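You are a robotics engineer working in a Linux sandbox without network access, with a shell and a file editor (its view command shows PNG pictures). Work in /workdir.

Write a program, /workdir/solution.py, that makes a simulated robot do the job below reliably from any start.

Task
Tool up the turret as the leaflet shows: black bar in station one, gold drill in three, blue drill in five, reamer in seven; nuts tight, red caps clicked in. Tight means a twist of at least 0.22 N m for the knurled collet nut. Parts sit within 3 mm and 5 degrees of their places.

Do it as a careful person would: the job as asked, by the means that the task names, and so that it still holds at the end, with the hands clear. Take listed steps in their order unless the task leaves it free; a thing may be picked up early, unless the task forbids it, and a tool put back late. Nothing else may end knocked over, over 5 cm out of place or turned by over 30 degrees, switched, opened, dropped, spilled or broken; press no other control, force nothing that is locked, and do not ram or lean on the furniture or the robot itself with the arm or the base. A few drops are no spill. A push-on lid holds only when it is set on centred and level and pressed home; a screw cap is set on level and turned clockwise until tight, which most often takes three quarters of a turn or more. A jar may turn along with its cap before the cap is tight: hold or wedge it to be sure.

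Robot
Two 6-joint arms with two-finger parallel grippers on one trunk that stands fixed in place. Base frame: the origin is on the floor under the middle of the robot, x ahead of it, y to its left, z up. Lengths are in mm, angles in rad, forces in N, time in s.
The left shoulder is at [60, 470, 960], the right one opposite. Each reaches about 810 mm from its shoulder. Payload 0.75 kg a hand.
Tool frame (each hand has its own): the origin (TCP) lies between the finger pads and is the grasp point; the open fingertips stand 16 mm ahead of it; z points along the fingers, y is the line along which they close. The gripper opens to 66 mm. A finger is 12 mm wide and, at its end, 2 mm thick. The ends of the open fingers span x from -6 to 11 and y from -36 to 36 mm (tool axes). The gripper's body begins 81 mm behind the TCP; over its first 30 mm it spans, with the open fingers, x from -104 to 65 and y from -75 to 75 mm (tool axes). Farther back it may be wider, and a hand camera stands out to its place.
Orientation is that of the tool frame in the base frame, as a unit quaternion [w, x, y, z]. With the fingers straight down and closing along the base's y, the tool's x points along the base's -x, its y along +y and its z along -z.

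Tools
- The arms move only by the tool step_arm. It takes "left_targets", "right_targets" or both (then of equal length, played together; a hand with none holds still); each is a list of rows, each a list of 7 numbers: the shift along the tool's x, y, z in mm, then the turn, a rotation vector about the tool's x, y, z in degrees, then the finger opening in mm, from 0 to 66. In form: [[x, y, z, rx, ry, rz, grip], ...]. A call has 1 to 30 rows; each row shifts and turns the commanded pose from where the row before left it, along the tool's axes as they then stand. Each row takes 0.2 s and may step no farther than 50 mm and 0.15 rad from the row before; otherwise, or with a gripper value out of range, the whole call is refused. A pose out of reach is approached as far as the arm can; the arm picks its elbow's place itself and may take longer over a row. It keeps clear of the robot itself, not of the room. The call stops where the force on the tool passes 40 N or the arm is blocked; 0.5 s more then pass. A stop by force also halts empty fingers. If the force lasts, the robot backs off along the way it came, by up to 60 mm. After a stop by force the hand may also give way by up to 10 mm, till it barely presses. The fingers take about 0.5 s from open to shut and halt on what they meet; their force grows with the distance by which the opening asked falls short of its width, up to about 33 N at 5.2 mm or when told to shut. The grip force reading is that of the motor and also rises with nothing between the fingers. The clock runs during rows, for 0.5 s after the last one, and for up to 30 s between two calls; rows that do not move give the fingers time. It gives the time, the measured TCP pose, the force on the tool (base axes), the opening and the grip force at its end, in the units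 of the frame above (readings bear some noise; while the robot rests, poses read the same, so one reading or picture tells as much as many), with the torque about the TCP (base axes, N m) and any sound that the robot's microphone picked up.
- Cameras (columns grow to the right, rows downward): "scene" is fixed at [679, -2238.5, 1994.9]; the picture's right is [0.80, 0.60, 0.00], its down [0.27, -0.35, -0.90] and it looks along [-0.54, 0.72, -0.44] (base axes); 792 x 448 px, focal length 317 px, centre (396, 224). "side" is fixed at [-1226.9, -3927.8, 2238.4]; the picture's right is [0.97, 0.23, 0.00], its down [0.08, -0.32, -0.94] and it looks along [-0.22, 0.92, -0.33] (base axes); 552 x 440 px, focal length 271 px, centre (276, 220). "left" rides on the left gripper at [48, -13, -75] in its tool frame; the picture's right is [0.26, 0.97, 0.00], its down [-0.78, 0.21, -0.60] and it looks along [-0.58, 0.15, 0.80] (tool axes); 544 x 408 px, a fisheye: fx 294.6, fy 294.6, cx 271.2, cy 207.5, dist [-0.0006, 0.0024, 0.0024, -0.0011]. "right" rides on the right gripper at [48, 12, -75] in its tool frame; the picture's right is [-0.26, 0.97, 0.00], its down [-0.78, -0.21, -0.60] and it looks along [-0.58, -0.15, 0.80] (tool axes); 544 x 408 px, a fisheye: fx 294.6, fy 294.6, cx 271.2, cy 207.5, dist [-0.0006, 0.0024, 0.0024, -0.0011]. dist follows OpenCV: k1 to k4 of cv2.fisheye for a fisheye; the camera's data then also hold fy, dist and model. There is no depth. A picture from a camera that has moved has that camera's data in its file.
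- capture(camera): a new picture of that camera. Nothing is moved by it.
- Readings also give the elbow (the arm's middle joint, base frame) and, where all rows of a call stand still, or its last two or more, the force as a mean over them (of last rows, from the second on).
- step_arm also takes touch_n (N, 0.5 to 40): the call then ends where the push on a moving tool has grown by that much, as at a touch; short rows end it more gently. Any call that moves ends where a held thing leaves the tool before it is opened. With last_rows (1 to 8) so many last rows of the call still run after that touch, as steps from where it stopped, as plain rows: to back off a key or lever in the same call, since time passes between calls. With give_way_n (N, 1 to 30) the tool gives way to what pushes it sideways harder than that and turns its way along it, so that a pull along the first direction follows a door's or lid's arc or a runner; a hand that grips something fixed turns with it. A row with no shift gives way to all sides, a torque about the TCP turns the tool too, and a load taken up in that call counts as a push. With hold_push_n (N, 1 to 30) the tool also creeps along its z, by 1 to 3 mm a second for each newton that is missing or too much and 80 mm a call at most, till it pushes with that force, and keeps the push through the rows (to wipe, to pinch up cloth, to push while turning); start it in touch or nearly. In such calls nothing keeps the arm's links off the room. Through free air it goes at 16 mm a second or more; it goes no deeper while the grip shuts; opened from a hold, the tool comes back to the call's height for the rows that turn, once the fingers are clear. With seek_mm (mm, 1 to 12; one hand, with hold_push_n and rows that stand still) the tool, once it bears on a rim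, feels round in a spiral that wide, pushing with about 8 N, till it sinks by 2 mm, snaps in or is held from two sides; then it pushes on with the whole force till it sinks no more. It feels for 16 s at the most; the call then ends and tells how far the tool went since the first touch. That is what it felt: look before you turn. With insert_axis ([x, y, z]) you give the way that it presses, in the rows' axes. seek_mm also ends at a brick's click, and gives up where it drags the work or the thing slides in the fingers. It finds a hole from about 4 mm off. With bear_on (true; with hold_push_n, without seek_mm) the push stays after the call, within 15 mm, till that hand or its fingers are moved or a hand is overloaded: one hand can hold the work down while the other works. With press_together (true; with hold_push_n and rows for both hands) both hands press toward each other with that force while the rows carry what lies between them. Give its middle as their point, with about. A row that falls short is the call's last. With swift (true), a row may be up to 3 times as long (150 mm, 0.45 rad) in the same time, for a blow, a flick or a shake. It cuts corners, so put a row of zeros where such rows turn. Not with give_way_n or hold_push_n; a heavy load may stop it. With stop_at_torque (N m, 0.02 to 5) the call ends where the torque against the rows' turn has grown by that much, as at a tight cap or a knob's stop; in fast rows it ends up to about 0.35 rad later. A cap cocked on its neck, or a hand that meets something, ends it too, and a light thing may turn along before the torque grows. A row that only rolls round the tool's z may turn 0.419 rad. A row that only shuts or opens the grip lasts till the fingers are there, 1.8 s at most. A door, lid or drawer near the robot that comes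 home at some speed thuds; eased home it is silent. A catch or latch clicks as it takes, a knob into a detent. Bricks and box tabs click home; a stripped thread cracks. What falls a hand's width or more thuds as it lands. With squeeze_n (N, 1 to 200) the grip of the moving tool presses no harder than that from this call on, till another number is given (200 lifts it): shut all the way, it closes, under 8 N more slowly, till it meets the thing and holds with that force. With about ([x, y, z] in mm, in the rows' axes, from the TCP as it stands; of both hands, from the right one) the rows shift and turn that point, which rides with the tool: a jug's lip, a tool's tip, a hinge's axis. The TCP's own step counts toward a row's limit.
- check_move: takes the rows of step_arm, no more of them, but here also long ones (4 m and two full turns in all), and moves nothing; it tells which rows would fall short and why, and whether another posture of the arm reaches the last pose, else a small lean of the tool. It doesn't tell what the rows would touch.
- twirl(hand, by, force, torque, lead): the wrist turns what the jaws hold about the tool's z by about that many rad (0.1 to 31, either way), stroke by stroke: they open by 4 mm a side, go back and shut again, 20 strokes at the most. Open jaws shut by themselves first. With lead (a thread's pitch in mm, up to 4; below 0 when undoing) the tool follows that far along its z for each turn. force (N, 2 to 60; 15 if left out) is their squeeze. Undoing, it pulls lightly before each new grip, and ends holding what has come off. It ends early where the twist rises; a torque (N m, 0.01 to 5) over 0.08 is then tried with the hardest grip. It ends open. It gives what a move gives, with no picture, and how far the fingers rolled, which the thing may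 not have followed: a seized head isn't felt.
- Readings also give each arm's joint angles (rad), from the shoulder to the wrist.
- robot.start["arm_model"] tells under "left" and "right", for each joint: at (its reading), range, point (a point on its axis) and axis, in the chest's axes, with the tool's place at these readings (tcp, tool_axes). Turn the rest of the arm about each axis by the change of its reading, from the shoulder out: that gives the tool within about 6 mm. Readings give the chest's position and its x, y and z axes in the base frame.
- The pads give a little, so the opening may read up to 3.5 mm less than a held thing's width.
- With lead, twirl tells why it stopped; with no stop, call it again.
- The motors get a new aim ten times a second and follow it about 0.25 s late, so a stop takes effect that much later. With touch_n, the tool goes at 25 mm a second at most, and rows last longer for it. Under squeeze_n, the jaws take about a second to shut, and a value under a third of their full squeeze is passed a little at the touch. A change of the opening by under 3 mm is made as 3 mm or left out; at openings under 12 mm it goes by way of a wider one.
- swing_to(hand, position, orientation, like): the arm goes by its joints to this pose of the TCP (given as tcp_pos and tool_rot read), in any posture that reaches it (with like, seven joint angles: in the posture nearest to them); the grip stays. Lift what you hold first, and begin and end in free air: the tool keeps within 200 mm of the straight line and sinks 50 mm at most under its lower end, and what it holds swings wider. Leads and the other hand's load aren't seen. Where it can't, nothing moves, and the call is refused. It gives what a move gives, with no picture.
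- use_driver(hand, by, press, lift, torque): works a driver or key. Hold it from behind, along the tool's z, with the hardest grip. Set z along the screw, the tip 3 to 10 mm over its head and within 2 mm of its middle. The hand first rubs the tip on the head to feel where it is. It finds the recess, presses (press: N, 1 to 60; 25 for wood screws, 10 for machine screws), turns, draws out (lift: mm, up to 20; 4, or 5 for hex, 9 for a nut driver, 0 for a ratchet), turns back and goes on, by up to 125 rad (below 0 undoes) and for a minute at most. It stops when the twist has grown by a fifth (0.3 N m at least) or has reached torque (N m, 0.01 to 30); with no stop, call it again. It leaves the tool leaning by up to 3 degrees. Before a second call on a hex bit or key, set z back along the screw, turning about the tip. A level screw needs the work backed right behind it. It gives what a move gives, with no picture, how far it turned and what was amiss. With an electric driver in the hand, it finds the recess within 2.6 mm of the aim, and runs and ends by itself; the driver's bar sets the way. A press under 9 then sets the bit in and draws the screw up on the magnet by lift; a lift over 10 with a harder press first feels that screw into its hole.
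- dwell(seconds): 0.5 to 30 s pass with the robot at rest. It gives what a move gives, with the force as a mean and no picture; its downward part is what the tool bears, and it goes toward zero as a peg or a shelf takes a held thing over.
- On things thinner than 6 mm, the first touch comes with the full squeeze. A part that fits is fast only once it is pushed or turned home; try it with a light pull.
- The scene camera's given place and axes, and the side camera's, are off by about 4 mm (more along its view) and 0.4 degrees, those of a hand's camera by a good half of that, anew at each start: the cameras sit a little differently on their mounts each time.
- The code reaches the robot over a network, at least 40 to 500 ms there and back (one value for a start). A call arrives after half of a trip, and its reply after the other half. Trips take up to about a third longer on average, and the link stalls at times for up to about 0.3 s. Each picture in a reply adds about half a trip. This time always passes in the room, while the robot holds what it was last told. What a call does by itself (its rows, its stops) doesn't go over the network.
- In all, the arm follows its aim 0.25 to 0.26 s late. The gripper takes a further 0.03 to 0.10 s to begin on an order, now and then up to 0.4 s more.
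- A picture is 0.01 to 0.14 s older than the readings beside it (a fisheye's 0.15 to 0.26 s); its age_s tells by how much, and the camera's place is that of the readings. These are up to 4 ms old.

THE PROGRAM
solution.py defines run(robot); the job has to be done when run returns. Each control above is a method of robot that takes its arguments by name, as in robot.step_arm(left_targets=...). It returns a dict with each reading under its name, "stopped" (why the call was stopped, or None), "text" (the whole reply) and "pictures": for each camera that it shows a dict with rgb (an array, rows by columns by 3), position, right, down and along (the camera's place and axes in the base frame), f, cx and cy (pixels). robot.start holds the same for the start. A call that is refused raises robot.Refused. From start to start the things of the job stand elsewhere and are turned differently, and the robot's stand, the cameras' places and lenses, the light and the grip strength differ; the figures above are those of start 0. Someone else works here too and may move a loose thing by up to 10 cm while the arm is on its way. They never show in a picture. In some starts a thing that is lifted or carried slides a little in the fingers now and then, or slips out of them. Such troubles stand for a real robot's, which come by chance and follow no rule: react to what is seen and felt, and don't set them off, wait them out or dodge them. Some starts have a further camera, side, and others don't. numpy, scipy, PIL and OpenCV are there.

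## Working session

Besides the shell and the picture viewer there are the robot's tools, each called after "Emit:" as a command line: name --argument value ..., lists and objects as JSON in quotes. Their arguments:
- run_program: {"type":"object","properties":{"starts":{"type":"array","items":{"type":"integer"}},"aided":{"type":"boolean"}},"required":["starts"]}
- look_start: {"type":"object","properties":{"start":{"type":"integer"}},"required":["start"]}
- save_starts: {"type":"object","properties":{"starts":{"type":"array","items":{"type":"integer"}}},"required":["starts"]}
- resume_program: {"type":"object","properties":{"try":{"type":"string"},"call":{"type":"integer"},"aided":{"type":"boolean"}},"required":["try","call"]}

Start 0 reads:
time: 0.0
left_tcp_pos: [335.7, 108.8, 997.6]
left_tool_rot: [-0.006, 0.001, 1.0, 0.009]
left_contact_force: [-0.7, -0.1, 0.0]
left_moment: [0.03, 0.01, -0.02]
left_gripper_width: 66.0
left_grip_force: 0.1
left_joint angles: [0.918, 0.353, 0.0, 1.295, 0.0, 1.515, 0.915]
left_elbow: [157.2, 343.0, 1220.9]
right_tcp_pos: [311.4, -168.0, 1090.6]
right_tool_rot: [-0.007, -0.003, 1.0, -0.007]
right_contact_force: [-0.2, -0.1, -0.4]
right_moment: [0.05, 0.01, 0.05]
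right_gripper_width: 66.0
right_grip_force: 0.0
right_joint angles: [0.874, 0.136, 0.0, 1.299, 0.002, 1.728, 0.869]
right_elbow: [124.1, -394.1, 1248.9]
chest position: [0.1, 0.0, 960.0]
chest axes: [[1.0, 0.0004, 0.0], [-0.0004, 1.0, 0.0], [0.0, 0.0, 1.0]]
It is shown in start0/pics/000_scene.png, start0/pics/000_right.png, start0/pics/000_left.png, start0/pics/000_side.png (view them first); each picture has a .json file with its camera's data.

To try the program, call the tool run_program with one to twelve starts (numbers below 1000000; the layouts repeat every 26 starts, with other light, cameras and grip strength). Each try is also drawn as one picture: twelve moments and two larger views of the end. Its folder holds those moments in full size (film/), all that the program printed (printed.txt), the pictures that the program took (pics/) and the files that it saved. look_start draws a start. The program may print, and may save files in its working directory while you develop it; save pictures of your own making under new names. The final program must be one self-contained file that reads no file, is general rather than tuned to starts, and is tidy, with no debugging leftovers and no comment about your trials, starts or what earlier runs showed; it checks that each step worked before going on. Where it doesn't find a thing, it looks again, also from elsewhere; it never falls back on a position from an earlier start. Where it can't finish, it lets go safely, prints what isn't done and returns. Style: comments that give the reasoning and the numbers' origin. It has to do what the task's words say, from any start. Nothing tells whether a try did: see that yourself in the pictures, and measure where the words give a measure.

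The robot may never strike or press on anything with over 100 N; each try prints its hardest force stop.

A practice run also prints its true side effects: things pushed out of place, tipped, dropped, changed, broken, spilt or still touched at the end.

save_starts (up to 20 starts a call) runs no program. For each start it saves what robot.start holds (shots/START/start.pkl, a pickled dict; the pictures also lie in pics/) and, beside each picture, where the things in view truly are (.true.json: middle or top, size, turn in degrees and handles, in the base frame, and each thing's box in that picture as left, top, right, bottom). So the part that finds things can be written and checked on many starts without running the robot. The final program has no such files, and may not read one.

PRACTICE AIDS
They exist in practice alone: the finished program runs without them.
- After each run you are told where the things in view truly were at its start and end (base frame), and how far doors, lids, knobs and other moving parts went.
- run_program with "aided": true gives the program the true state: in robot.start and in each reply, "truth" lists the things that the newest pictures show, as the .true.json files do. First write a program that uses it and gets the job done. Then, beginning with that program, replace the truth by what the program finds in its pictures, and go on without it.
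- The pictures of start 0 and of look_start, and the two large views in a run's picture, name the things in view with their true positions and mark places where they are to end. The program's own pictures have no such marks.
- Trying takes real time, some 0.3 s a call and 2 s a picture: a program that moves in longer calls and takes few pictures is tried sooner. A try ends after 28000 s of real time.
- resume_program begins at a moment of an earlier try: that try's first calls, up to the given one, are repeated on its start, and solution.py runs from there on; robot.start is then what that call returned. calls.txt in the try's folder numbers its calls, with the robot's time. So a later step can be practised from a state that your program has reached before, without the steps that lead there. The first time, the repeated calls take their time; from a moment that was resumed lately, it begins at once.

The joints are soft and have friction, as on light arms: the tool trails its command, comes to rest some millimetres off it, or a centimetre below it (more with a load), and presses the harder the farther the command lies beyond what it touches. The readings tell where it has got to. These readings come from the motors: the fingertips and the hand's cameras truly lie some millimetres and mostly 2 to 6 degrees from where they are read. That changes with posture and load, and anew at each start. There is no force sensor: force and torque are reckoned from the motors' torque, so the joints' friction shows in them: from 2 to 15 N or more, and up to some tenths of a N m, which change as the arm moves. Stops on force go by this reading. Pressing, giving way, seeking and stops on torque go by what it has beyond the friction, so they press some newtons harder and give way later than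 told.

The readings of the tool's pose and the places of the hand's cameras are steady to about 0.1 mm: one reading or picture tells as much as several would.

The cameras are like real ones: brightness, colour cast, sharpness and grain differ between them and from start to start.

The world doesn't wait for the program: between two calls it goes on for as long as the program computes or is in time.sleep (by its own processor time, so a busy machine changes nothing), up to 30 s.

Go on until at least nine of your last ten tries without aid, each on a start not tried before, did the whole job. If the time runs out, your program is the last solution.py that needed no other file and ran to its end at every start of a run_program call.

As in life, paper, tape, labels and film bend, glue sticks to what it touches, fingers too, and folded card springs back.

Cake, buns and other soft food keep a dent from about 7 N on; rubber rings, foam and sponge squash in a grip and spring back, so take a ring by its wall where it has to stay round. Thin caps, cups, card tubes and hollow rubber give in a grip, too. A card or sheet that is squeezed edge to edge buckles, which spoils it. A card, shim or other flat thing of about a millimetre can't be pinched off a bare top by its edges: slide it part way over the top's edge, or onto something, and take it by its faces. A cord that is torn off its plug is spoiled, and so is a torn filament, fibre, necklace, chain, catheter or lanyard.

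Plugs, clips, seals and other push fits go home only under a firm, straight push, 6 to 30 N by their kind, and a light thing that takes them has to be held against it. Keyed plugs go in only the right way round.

```bash
cd /workdir; ls -laR . | head -60; cat start0/pics/*.json; nproc; free -g; python3 -V; pip list 2>/dev/null
```

```text
.:
total 16
drwxr-xr-x  4 agent agent 4096 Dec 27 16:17 .
drwxr-xr-x 22 root  root  4096 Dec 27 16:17 ..
drwxr-xr-x  2 agent agent 4096 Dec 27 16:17 pics
drwxr-xr-x  3 agent agent 4096 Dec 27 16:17 start0

./pics:
total 8
drwxr-xr-x 2 agent agent 4096 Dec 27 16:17 .
drwxr-xr-x 4 agent agent 4096 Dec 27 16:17 ..

./start0:
total 12
drwxr-xr-x 3 agent agent 4096 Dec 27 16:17 .
drwxr-xr-x 4 agent agent 4096 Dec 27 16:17 ..
drwxr-xr-x 2 agent agent 4096 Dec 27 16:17 pics

./start0/pics:
total 1536
drwxr-xr-x 2 agent agent   4096 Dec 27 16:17 .
drwxr-xr-x 3 agent agent   4096 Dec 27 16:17 ..
-rw-r--r-- 1 agent agent    269 Jan  1  1970 000_left.json
-rw-r--r-- 1 agent agent 322967 Jan  1  1970 000_left.png
-rw-r--r-- 1 agent agent    276 Jan  1  1970 000_right.json
-rw-r--r-- 1 agent agent 322347 Jan  1  1970 000_right.png
-rw-r--r-- 1 agent agent    195 Jan  1  1970 000_scene.json
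-rw-r--r-- 1 agent agent 543691 Jan  1  1970 000_scene.png
-rw-r--r-- 1 agent agent    198 Jan  1  1970 000_side.json
-rw-r--r-- 1 agent agent 353489 Jan  1  1970 000_side.png
{"position": [289.0, 95.5, 1072.5], "right": [-0.2546, 0.9668, 0.02], "down": [0.7841, 0.1942, 0.5894], "along": [0.566, 0.1657, -0.8076], "f": 294.6, "cx": 271.2, "cy": 207.5, "fy": 294.6, "dist": [-0.0006, 0.0024, 0.0024, -0.0011], "model": "fisheye", "age_s": 0.231}{"position": [263.7, -155.0, 1165.6], "right": [0.2501, 0.9681, -0.0167], "down": [0.7854, -0.1928, 0.5882], "along": [0.5662, -0.1603, -0.8085], "f": 294.6, "cx": 271.2, "cy": 207.5, "fy": 294.6, "dist": [-0.0006, 0.0024, 0.0024, -0.0011], "model": "fisheye", "age_s": 0.209}{"position": [679.0, -2238.5, 1994.9], "right": [0.7986, 0.6018, 0.0], "down": [0.2657, -0.3526, -0.8973], "along": [-0.54, 0.7166, -0.4415], "f": 317.0, "cx": 396.0, "cy": 224.0, "age_s": 0.085}{"position": [-1226.9, -3927.8, 2238.4], "right": [0.972, 0.2349, 0.0], "down": [0.0784, -0.3246, -0.9426], "along": [-0.2214, 0.9162, -0.3339], "f": 270.7, "cx": 276.0, "cy": 220.0, "age_s": 0.116}2
               total        used        free      shared  buff/cache   available
Mem:               3           0           3           0           0           3
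Swap:              0           0           0
Python 3.13.15
```

View /workdir/start0/pics/000_scene.png

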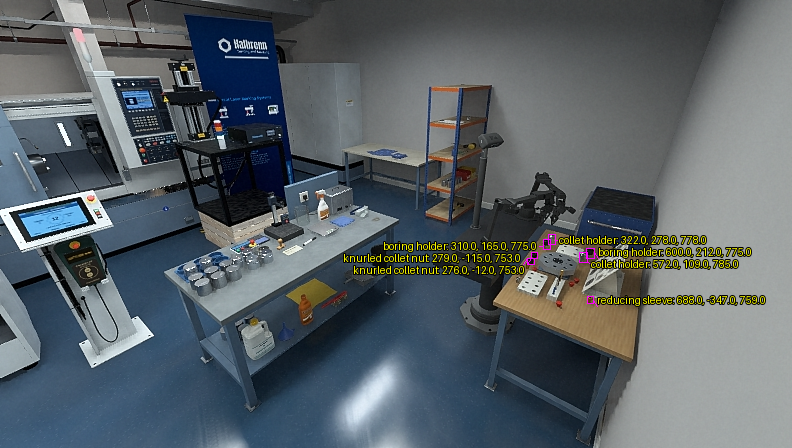

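View /workdir/start0/pics/000_right.png

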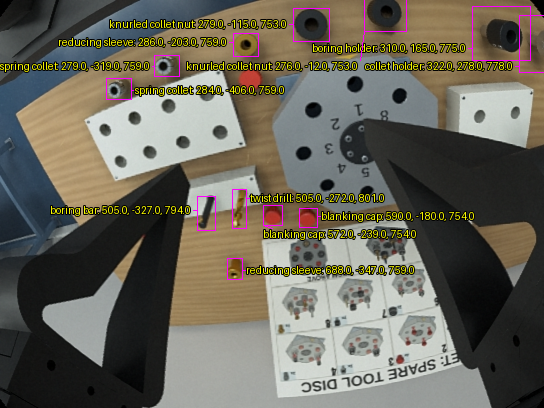

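View /workdir/start0/pics/000_left.png

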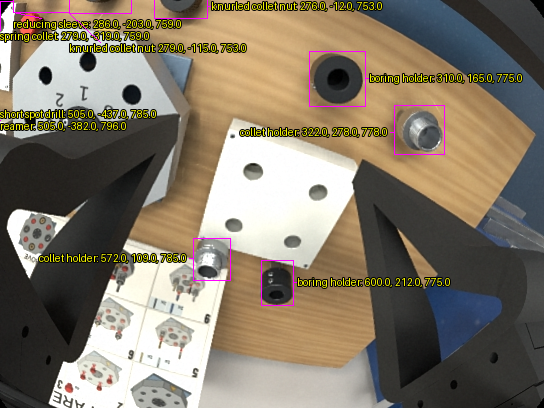

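View /workdir/start0/pics/000_side.png

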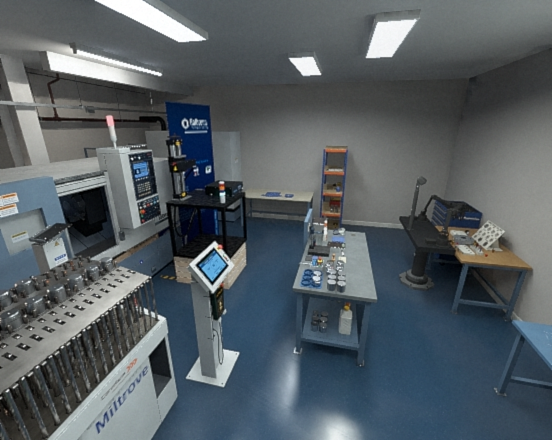

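Emit:
save_starts --starts '[0,1,2,3,4,5,6,7,8,9,10,11,12]'

```text
shots/0: start.pkl, pics/000_scene.true.json, pics/000_right.true.json, pics/000_left.true.json, pics/000_side.true.json
shots/1: start.pkl, pics/000_scene.true.json, pics/000_right.true.json, pics/000_left.true.json, pics/000_side.true.json
shots/2: start.pkl, pics/000_scene.true.json, pics/000_right.true.json, pics/000_left.true.json, pics/000_side.true.json
shots/3: start.pkl, pics/000_scene.true.json, pics/000_right.true.json, pics/000_left.true.json, pics/000_side.true.json
shots/4: start.pkl, pics/000_scene.true.json, pics/000_right.true.json, pics/000_left.true.json, pics/000_side.true.json
shots/5: start.pkl, pics/000_scene.true.json, pics/000_right.true.json, pics/000_left.true.json, pics/000_side.true.json
shots/6: start.pkl, pics/000_scene.true.json, pics/000_right.true.json, pics/000_left.true.json, pics/000_side.true.json
shots/7: start.pkl, pics/000_scene.true.json, pics/000_right.true.json, pics/000_left.true.json, pics/000_side.true.json
shots/8: start.pkl, pics/000_scene.true.json, pics/000_right.true.json, pics/000_left.true.json, pics/000_side.true.json
shots/9: start.pkl, pics/000_scene.true.json, pics/000_right.true.json, pics/000_left.true.json, pics/000_side.true.json
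shots/10: start.pkl, pics/000_scene.true.json, pics/000_right.true.json, pics/000_left.true.json, pics/000_side.true.json
shots/11: start.pkl, pics/000_scene.true.json, pics/000_right.true.json, pics/000_left.true.json, pics/000_side.true.json
shots/12: start.pkl, pics/000_scene.true.json, pics/000_right.true.json, pics/000_left.true.json, pics/000_side.true.json
```

```bash
cd /workdir; ls -R shots/0; cat shots/0/pics/000_right.true.json; echo; cat shots/0/pics/000_left.true.json; echo; cat shots/0/pics/000_scene.true.json; echo; python3 -c "
import pickle
s=pickle.load(open('shots/0/start.pkl','rb'))
for k,v in s.items():
    if k=='pictures':
        for c,p in v.items(): print(c,{a:(b if a!='rgb' else b.shape) for a,b in p.items()})
    else: print(k,repr(v))
"
```

```text
shots/0:
pics
start.pkl

shots/0/pics:
000_left.json
000_left.png
000_left.true.json
000_right.json
000_right.png
000_right.true.json
000_scene.json
000_scene.png
000_scene.true.json
000_side.json
000_side.png
000_side.true.json
{"time_s": 0.0, "things": [{"name": "boring holder", "centre": [600.0, 212.0, 775.0], "size": [46.0, 46.0, 70.0], "yaw": -49.0, "tilt": 0, "foot_top_z": [740.0, 810.0]}, {"name": "reducing sleeve", "centre": [688.0, -347.0, 759.0], "size": [30.0, 30.0, 39.0], "yaw": 176.0, "tilt": 0, "foot_top_z": [740.0, 779.0], "box": [227, 258, 242, 279]}, {"name": "boring holder", "centre": [310.0, 165.0, 775.0], "size": [46.0, 46.0, 70.0], "yaw": 46.0, "tilt": 0, "foot_top_z": [740.0, 810.0], "box": [472, 6, 530, 60]}, {"name": "reducing sleeve", "centre": [286.0, -203.0, 759.0], "size": [30.0, 30.0, 39.0], "yaw": -85.0, "tilt": 0, "foot_top_z": [740.0, 779.0], "box": [233, 33, 258, 56]}, {"name": "collet holder", "centre": [322.0, 278.0, 778.0], "size": [46.0, 46.0, 76.0], "yaw": 54.0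, "tilt": 0, "foot_top_z": [740.0, 816.0], "box": [519, 15, 575, 72]}, {"name": "spring collet", "centre": [284.0, -406.0, 759.0], "size": [24.0, 24.0, 38.0], "yaw": -131.0, "tilt": 0, "foot_top_z": [740.0, 778.0], "box": [106, 78, 131, 99]}, {"name": "collet holder", "centre": [572.0, 109.0, 785.0], "size": [46.0, 46.0, 76.0], "yaw": 149.0, "tilt": 3, "foot_top_z": [746.0, 825.0]}, {"name": "spring collet", "centre": [279.0, -319.0, 759.0], "size": [24.0, 24.0, 38.0], "yaw": -157.0, "tilt": 0, "foot_top_z": [740.0, 778.0], "box": [154, 55, 179, 76]}, {"name": "twist drill", "centre": [505.0, -272.0, 801.0], "size": [12.0, 12.0, 112.0], "yaw": -90.0, "tilt": 0, "foot_top_z": [745.0, 857.0], "box": [232, 189, 246, 228]}, {"name": "boring bar", "centre": [505.0, -327.0, 794.0], "size": [12.0, 12.0, 98.0], "yaw": -90.0, "tilt": 0, "foot_top_z": [745.0, 843.0], "box": [197, 196, 215, 230]}, {"name": "reamer", "centre": [505.0, -382.0, 796.0], "size": [12.0, 12.0, 102.0], "yaw": -90.0, "tilt": 0, "foot_top_z": [745.0, 847.0]}, {"name": "short spot drill", "centre": [505.0, -437.0, 785.0], "size": [12.0, 12.0, 80.0], "yaw": -90.0, "tilt": 0, "foot_top_z": [745.0, 825.0]}, {"name": "knurled collet nut", "centre": [279.0, -115.0, 753.0], "size": [42.0, 42.0, 26.0], "yaw": 59.0, "tilt": 0, "foot_top_z": [740.0, 766.0], "box": [293, 8, 329, 41]}, {"name": "knurled collet nut", "centre": [276.0, -12.0, 753.0], "size": [42.0, 42.0, 26.0], "yaw": 45.0, "tilt": 0, "foot_top_z": [740.0, 766.0], "box": [364, -7, 406, 31]}, {"name": "blanking cap", "centre": [590.0, -180.0, 754.0], "size": [30.0, 30.0, 28.0], "yaw": -126.0, "tilt": 0, "foot_top_z": [740.0, 768.0], "box": [299, 208, 317, 227]}, {"name": "blanking cap", "centre": [572.0, -239.0, 754.0], "size": [30.0, 30.0, 28.0], "yaw": 8.0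, "tilt": 0, "foot_top_z": [740.0, 768.0], "box": [263, 205, 282, 225]}]}
{"time_s": 0.0, "things": [{"name": "boring holder", "centre": [600.0, 212.0, 775.0], "size": [46.0, 46.0, 70.0], "yaw": -49.0, "tilt": 0, "foot_top_z": [740.0, 810.0], "box": [261, 260, 293, 305]}, {"name": "reducing sleeve", "centre": [688.0, -347.0, 759.0], "size": [30.0, 30.0, 39.0], "yaw": 176.0, "tilt": 0, "foot_top_z": [740.0, 779.0]}, {"name": "boring holder", "centre": [310.0, 165.0, 775.0], "size": [46.0, 46.0, 70.0], "yaw": 46.0, "tilt": 0, "foot_top_z": [740.0, 810.0], "box": [309, 51, 365, 106]}, {"name": "reducing sleeve", "centre": [286.0, -203.0, 759.0], "size": [30.0, 30.0, 39.0], "yaw": -85.0, "tilt": 0, "foot_top_z": [740.0, 779.0], "box": [13, -42, 69, 12]}, {"name": "collet holder", "centre": [322.0, 278.0, 778.0], "size": [46.0, 46.0, 76.0], "yaw": 54.0, "tilt": 0, "foot_top_z": [740.0, 816.0], "box": [394, 105, 444, 154]}, {"name": "spring collet", "centre": [284.0, -406.0, 759.0], "size": [24.0, 24.0, 38.0], "yaw": -131.0, "tilt": 0, "foot_top_z": [740.0, 778.0]}, {"name": "collet holder", "centre": [572.0, 109.0, 785.0], "size": [46.0, 46.0, 76.0], "yaw": 149.0, "tilt": 3, "foot_top_z": [746.0, 825.0], "box": [193, 238, 230, 280]}, {"name": "spring collet", "centre": [279.0, -319.0, 759.0], "size": [24.0, 24.0, 38.0], "yaw": -157.0, "tilt": 0, "foot_top_z": [740.0, 778.0], "box": [-21, -37, 13, 1]}, {"name": "twist drill", "centre": [505.0, -272.0, 801.0], "size": [12.0, 12.0, 112.0], "yaw": -90.0, "tilt": 0, "foot_top_z": [745.0, 857.0]}, {"name": "boring bar", "centre": [505.0, -327.0, 794.0], "size": [12.0, 12.0, 98.0], "yaw": -90.0, "tilt": 0, "foot_top_z": [745.0, 843.0]}, {"name": "reamer", "centre": [505.0, -382.0, 796.0], "size": [12.0, 12.0, 102.0], "yaw": -90.0, "tilt":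 0, "foot_top_z": [745.0, 847.0], "box": [-60, 119, -38, 136]}, {"name": "short spot drill", "centre": [505.0, -437.0, 785.0], "size": [12.0, 12.0, 80.0], "yaw": -90.0, "tilt": 0, "foot_top_z": [745.0, 825.0], "box": [-58, 115, -53, 124]}, {"name": "knurled collet nut", "centre": [279.0, -115.0, 753.0], "size": [42.0, 42.0, 26.0], "yaw": 59.0, "tilt": 0, "foot_top_z": [740.0, 766.0], "box": [69, -44, 131, 13]}, {"name": "knurled collet nut", "centre": [276.0, -12.0, 753.0], "size": [42.0, 42.0, 26.0], "yaw": 45.0, "tilt": 0, "foot_top_z": [740.0, 766.0], "box": [154, -30, 207, 18]}, {"name": "blanking cap", "centre": [590.0, -180.0, 754.0], "size": [30.0, 30.0, 28.0], "yaw": -126.0, "tilt": 0, "foot_top_z": [740.0, 768.0]}, {"name": "blanking cap", "centre": [572.0, -239.0, 754.0], "size": [30.0, 30.0, 28.0], "yaw": 8.0, "tilt": 0, "foot_top_z": [740.0, 768.0]}]}
{"time_s": 0.0, "things": [{"name": "boring holder", "centre": [600.0, 212.0, 775.0], "size": [46.0, 46.0, 70.0], "yaw": -49.0, "tilt": 0, "foot_top_z": [740.0, 810.0], "box": [586, 248, 594, 258]}, {"name": "reducing sleeve", "centre": [688.0, -347.0, 759.0], "size": [30.0, 30.0, 39.0], "yaw": 176.0, "tilt": 0, "foot_top_z": [740.0, 779.0], "box": [587, 296, 593, 303]}, {"name": "boring holder", "centre": [310.0, 165.0, 775.0], "size": [46.0, 46.0, 70.0], "yaw": 46.0, "tilt": 0, "foot_top_z": [740.0, 810.0], "box": [543, 239, 550, 249]}, {"name": "reducing sleeve", "centre": [286.0, -203.0, 759.0], "size": [30.0, 30.0, 39.0], "yaw": -85.0, "tilt": 0, "foot_top_z": [740.0, 779.0]}, {"name": "collet holder", "centre": [322.0, 278.0, 778.0], "size": [46.0, 46.0, 76.0], "yaw": 54.0, "tilt": 0, "foot_top_z": [740.0, 816.0], "box": [548, 234, 555, 244]}, {"name": "spring collet", "centre": [284.0, -406.0, 759.0], "size":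 [24.0, 24.0, 38.0], "yaw": -131.0, "tilt": 0, "foot_top_z": [740.0, 778.0]}, {"name": "collet holder", "centre": [572.0, 109.0, 785.0], "size": [46.0, 46.0, 76.0], "yaw": 149.0, "tilt": 3, "foot_top_z": [746.0, 825.0], "box": [579, 252, 587, 262]}, {"name": "spring collet", "centre": [279.0, -319.0, 759.0], "size": [24.0, 24.0, 38.0], "yaw": -157.0, "tilt": 0, "foot_top_z": [740.0, 778.0]}, {"name": "twist drill", "centre": [505.0, -272.0, 801.0], "size": [12.0, 12.0, 112.0], "yaw": -90.0, "tilt": 0, "foot_top_z": [745.0, 857.0]}, {"name": "boring bar", "centre": [505.0, -327.0, 794.0], "size": [12.0, 12.0, 98.0], "yaw": -90.0, "tilt": 0, "foot_top_z": [745.0, 843.0]}, {"name": "reamer", "centre": [505.0, -382.0, 796.0], "size": [12.0, 12.0, 102.0], "yaw": -90.0, "tilt": 0, "foot_top_z": [745.0, 847.0]}, {"name": "short spot drill", "centre": [505.0, -437.0, 785.0], "size": [12.0, 12.0, 80.0], "yaw": -90.0, "tilt": 0, "foot_top_z": [745.0, 825.0]}, {"name": "knurled collet nut", "centre": [279.0, -115.0, 753.0], "size": [42.0, 42.0, 26.0], "yaw": 59.0, "tilt": 0, "foot_top_z": [740.0, 766.0], "box": [527, 258, 534, 264]}, {"name": "knurled collet nut", "centre": [276.0, -12.0, 753.0], "size": [42.0, 42.0, 26.0], "yaw": 45.0, "tilt": 0, "foot_top_z": [740.0, 766.0], "box": [531, 252, 537, 258]}, {"name": "blanking cap", "centre": [590.0, -180.0, 754.0], "size": [30.0, 30.0, 28.0], "yaw": -126.0, "tilt": 0, "foot_top_z": [740.0, 768.0]}, {"name": "blanking cap", "centre": [572.0, -239.0, 754.0], "size": [30.0, 30.0, 28.0], "yaw": 8.0, "tilt": 0, "foot_top_z": [740.0, 768.0]}]}
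stopped None
text 'time: 0.0\nleft_tcp_pos: [335.7, 108.8, 997.6]\nleft_tool_rot: [-0.006, 0.001, 1.0, 0.009]\nleft_contact_force: [-0.7, -0.1, 0.0]\nleft_moment: [0.03, 0.01, -0.02]\nleft_gripper_width: 66.0\nleft_grip_force: 0.1\nleft_joint angles: [0.918, 0.353, 0.0, 1.295, 0.0, 1.515, 0.915]\nleft_elbow: [157.2, 343.0, 1220.9]\nright_tcp_pos: [311.4, -168.0, 1090.6]\nright_tool_rot: [-0.007, -0.003, 1.0, -0.007]\nright_contact_force: [-0.2, -0.1, -0.4]\nright_moment: [0.05, 0.01, 0.05]\nright_gripper_width: 66.0\nright_grip_force: 0.0\nright_joint angles: [0.874, 0.136, 0.0, 1.299, 0.002, 1.728, 0.869]\nright_elbow: [124.1, -394.1, 1248.9]\nchest position: [0.1, 0.0, 960.0]\nchest axes: [[1.0, 0.0004, 0.0], [-0.0004, 1.0, 0.0], [0.0, 0.0, 1.0]]'
time 0.0
left_tcp_pos [335.7, 108.8, 997.6]
left_tool_rot [-0.006, 0.001, 1.0, 0.009]
left_contact_force [-0.7, -0.1, 0.0]
left_moment [0.03, 0.01, -0.02]
left_gripper_width 66.0
left_grip_force 0.1
left_joint angles [0.918, 0.353, 0.0, 1.295, 0.0, 1.515, 0.915]
left_elbow [157.2, 343.0, 1220.9]
right_tcp_pos [311.4, -168.0, 1090.6]
right_tool_rot [-0.007, -0.003, 1.0, -0.007]
right_contact_force [-0.2, -0.1, -0.4]
right_moment [0.05, 0.01, 0.05]
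right_gripper_width 66.0
right_grip_force 0.0
right_joint angles [0.874, 0.136, 0.0, 1.299, 0.002, 1.728, 0.869]
right_elbow [124.1, -394.1, 1248.9]
chest position [0.1, 0.0, 960.0]
chest axes [[1.0, 0.0004, 0.0], [-0.0004, 1.0, 0.0], [0.0, 0.0, 1.0]]
scene {'position': array([  679. , -2238.5,  1994.9]), 'right': array([0.7986, 0.6018, 0.    ]), 'down': array([ 0.2657, -0.3526, -0.8973]), 'along': array([-0.54  ,  0.7166, -0.4415]), 'f': 317.0, 'cx': 396.0, 'cy': 224.0, 'age_s': 0.085, 'rgb': (448, 792, 3)}
right {'position': array([ 263.7, -155. , 1165.6]), 'right': array([ 0.2501,  0.9681, -0.0167]), 'down': array([ 0.7854, -0.1928,  0.5882]), 'along': array([ 0.5662, -0.1603, -0.8085]), 'f': 294.6, 'cx': 271.2, 'cy': 207.5, 'fy': 294.6, 'dist': array([-0.0006,  0.0024,  0.0024, -0.0011]), 'model': 'fisheye', 'age_s': 0.209, 'rgb': (408, 544, 3)}
left {'position': array([ 289. ,   95.5, 1072.5]), 'right': array([-0.2546,  0.9668,  0.02  ]), 'down': array([0.7841, 0.1942, 0.5894]), 'along': array([ 0.566 ,  0.1657, -0.8076]), 'f': 294.6, 'cx': 271.2, 'cy': 207.5, 'fy': 294.6, 'dist': array([-0.0006,  0.0024,  0.0024, -0.0011]), 'model': 'fisheye', 'age_s': 0.231, 'rgb': (408, 544, 3)}
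side {'position': array([-1226.9, -3927.8,  2238.4]), 'right': array([0.972 , 0.2349, 0.    ]), 'down': array([ 0.0784, -0.3246, -0.9426]), 'along': array([-0.2214,  0.9162, -0.3339]), 'f': 270.7, 'cx': 276.0, 'cy': 220.0, 'age_s': 0.116, 'rgb': (440, 552, 3)}
arm_model {'left': {'at': [0.91839, 0.35325, 0.0, 1.29538, 0.00052, 1.51477, 0.91508], 'range': [[-3.05433, 3.05433], [-1.81514, 1.22173], [0.0, 0.0], [0.03491, 3.10669], [-3.05433, 3.05433], [-1.8326, 2.19911], [-3.05433, 3.05433]], 'point': [[60.0, 470.0, -48.1], [60.0, 470.0, 0.0], [60.0, 470.0, 0.0], [156.9, 343.1, 260.9], [278.0, 184.7, 245.3], [338.5, 105.5, 237.5], [337.1, 107.3, 132.8]], 'axis': [[0.0, 0.0, -1.0], [0.7946, 0.6071, 0.0], [0.0, 0.0, 0.0], [0.7946, 0.6071, 0.0], [-0.6053, 0.7922, 0.0778], [0.7946, 0.6072, -0.0006], [0.0137, -0.017, 0.9998]], 'slides': [False, False, False, False, False, False, False], 'tcp': [335.9, 108.9, 37.8], 'tool_axes': [[-0.9999, 0.0022, 0.013], [0.0025, 0.9999, 0.017], [-0.0129, 0.017, -0.9998]]}, 'right': {'at': [0.87511, 0.13544, 0.0, 1.29783, 0.00244, 1.7277, 0.86952], 'range': [[-3.05433, 3.05433], [-1.81514, 1.22173], [0.0, 0.0], [0.03491, 3.10669], [-3.05433, 3.05433], [-1.8326, 2.19911], [-3.05433, 3.05433]], 'point': [[60.0, -470.0, -48.0], [60.0, -470.0, 0.0], [60.0, -470.0, 0.0], [123.8, -393.6, 289.2], [250.7, -241.5, 316.6], [314.2, -165.5, 330.3], [312.7, -166.9, 225.6]], 'axis': [[0.0, 0.0, 1.0], [-0.7677, 0.6409, 0.0], [0.0, 0.0, 0.0], [-0.7677, 0.6409, 0.0], [0.6348, 0.7604, 0.1371], [-0.7679, 0.6406, 0.0025], [-0.0143, -0.0133, -0.9998]], 'slides': [False, False, False, False, False, False, False], 'tcp': [311.4, -168.1, 130.6], 'tool_axes': [[-0.9999, -0.0051, 0.0136], [-0.0052, 0.9999, -0.0132], [-0.0135, -0.0133, -0.9998]]}}
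```

Emit:
look_start --start 1

```text
time: 0.0
left_tcp_pos: [436.8, 314.7, 1013.6]
left_tool_rot: [-0.01, 0.001, 1.0, 0.004]
left_contact_force: [0.9, -0.2, 0.1]
left_moment: [-0.02, 0.03, 0.02]
left_gripper_width: 65.9
left_grip_force: 0.1
left_joint angles: [0.391, 0.185, 0.0, 1.489, 0.0, 1.491, 0.389]
left_elbow: [164.8, 426.9, 1244.1]
right_tcp_pos: [349.1, -38.9, 973.3]
right_tool_rot: [-0.007, -0.003, 1.0, -0.01]
right_contact_force: [-0.3, 0.0, 0.1]
right_moment: [-0.04, 0.0, -0.02]
right_gripper_width: 65.9
right_grip_force: 0.1
right_joint angles: [0.979, 0.625, 0.0, 0.932, 0.002, 1.609, 0.972]
right_elbow: [185.0, -284.1, 1167.9]
chest position: [-0.1, 0.0, 960.0]
chest axes: [[1.0, 0.0, 0.0], [0.0, 1.0, 0.0], [0.0, 0.0, 1.0]]
pictures: runs/002_start1/pics/000_scene.png, runs/002_start1/pics/000_right.png, runs/002_start1/pics/000_left.png, runs/002_start1/pics/000_side.png
```

View /workdir/runs/002_start1/pics/000_right.png

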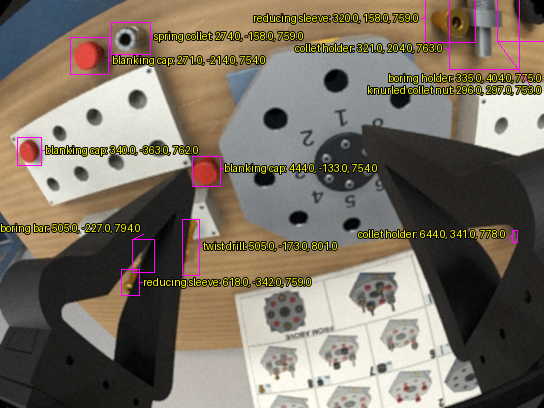

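View /workdir/runs/002_start1/pics/000_left.png

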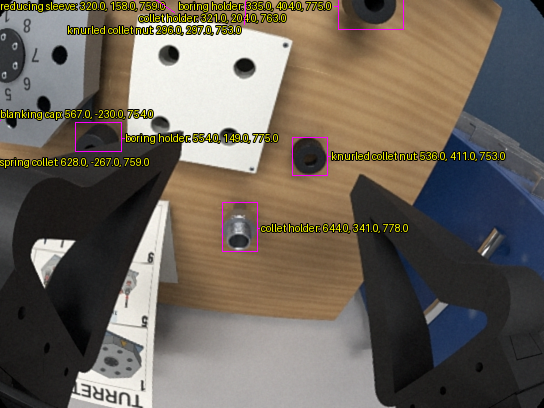

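View /workdir/runs/002_start1/pics/000_scene.png

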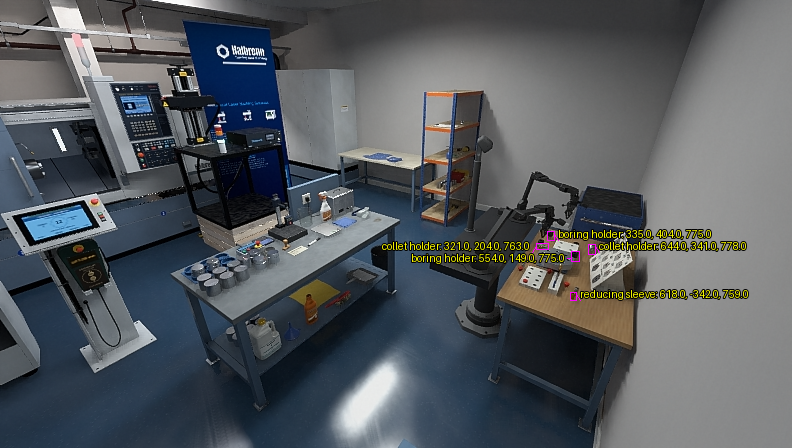

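Emit:
save_starts --starts '[13,14,15,16,17,18,19,20,21,22,23,24,25]'

```text
shots/13: start.pkl, pics/000_scene.true.json, pics/000_right.true.json, pics/000_left.true.json, pics/000_side.true.json
shots/14: start.pkl, pics/000_scene.true.json, pics/000_right.true.json, pics/000_left.true.json, pics/000_side.true.json
shots/15: start.pkl, pics/000_scene.true.json, pics/000_right.true.json, pics/000_left.true.json, pics/000_side.true.json
shots/16: start.pkl, pics/000_scene.true.json, pics/000_right.true.json, pics/000_left.true.json, pics/000_side.true.json
shots/17: start.pkl, pics/000_scene.true.json, pics/000_right.true.json, pics/000_left.true.json, pics/000_side.true.json
shots/18: start.pkl, pics/000_scene.true.json, pics/000_right.true.json, pics/000_left.true.json, pics/000_side.true.json
shots/19: start.pkl, pics/000_scene.true.json, pics/000_right.true.json, pics/000_left.true.json, pics/000_side.true.json
shots/20: start.pkl, pics/000_scene.true.json, pics/000_right.true.json, pics/000_left.true.json, pics/000_side.true.json
shots/21: start.pkl, pics/000_scene.true.json, pics/000_right.true.json, pics/000_left.true.json, pics/000_side.true.json
shots/22: start.pkl, pics/000_scene.true.json, pics/000_right.true.json, pics/000_left.true.json, pics/000_side.true.json
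shots/23: start.pkl, pics/000_scene.true.json, pics/000_right.true.json, pics/000_left.true.json, pics/000_side.true.json
shots/24: start.pkl, pics/000_scene.true.json, pics/000_right.true.json, pics/000_left.true.json, pics/000_side.true.json
shots/25: start.pkl, pics/000_scene.true.json, pics/000_right.true.json, pics/000_left.true.json, pics/000_side.true.json
```

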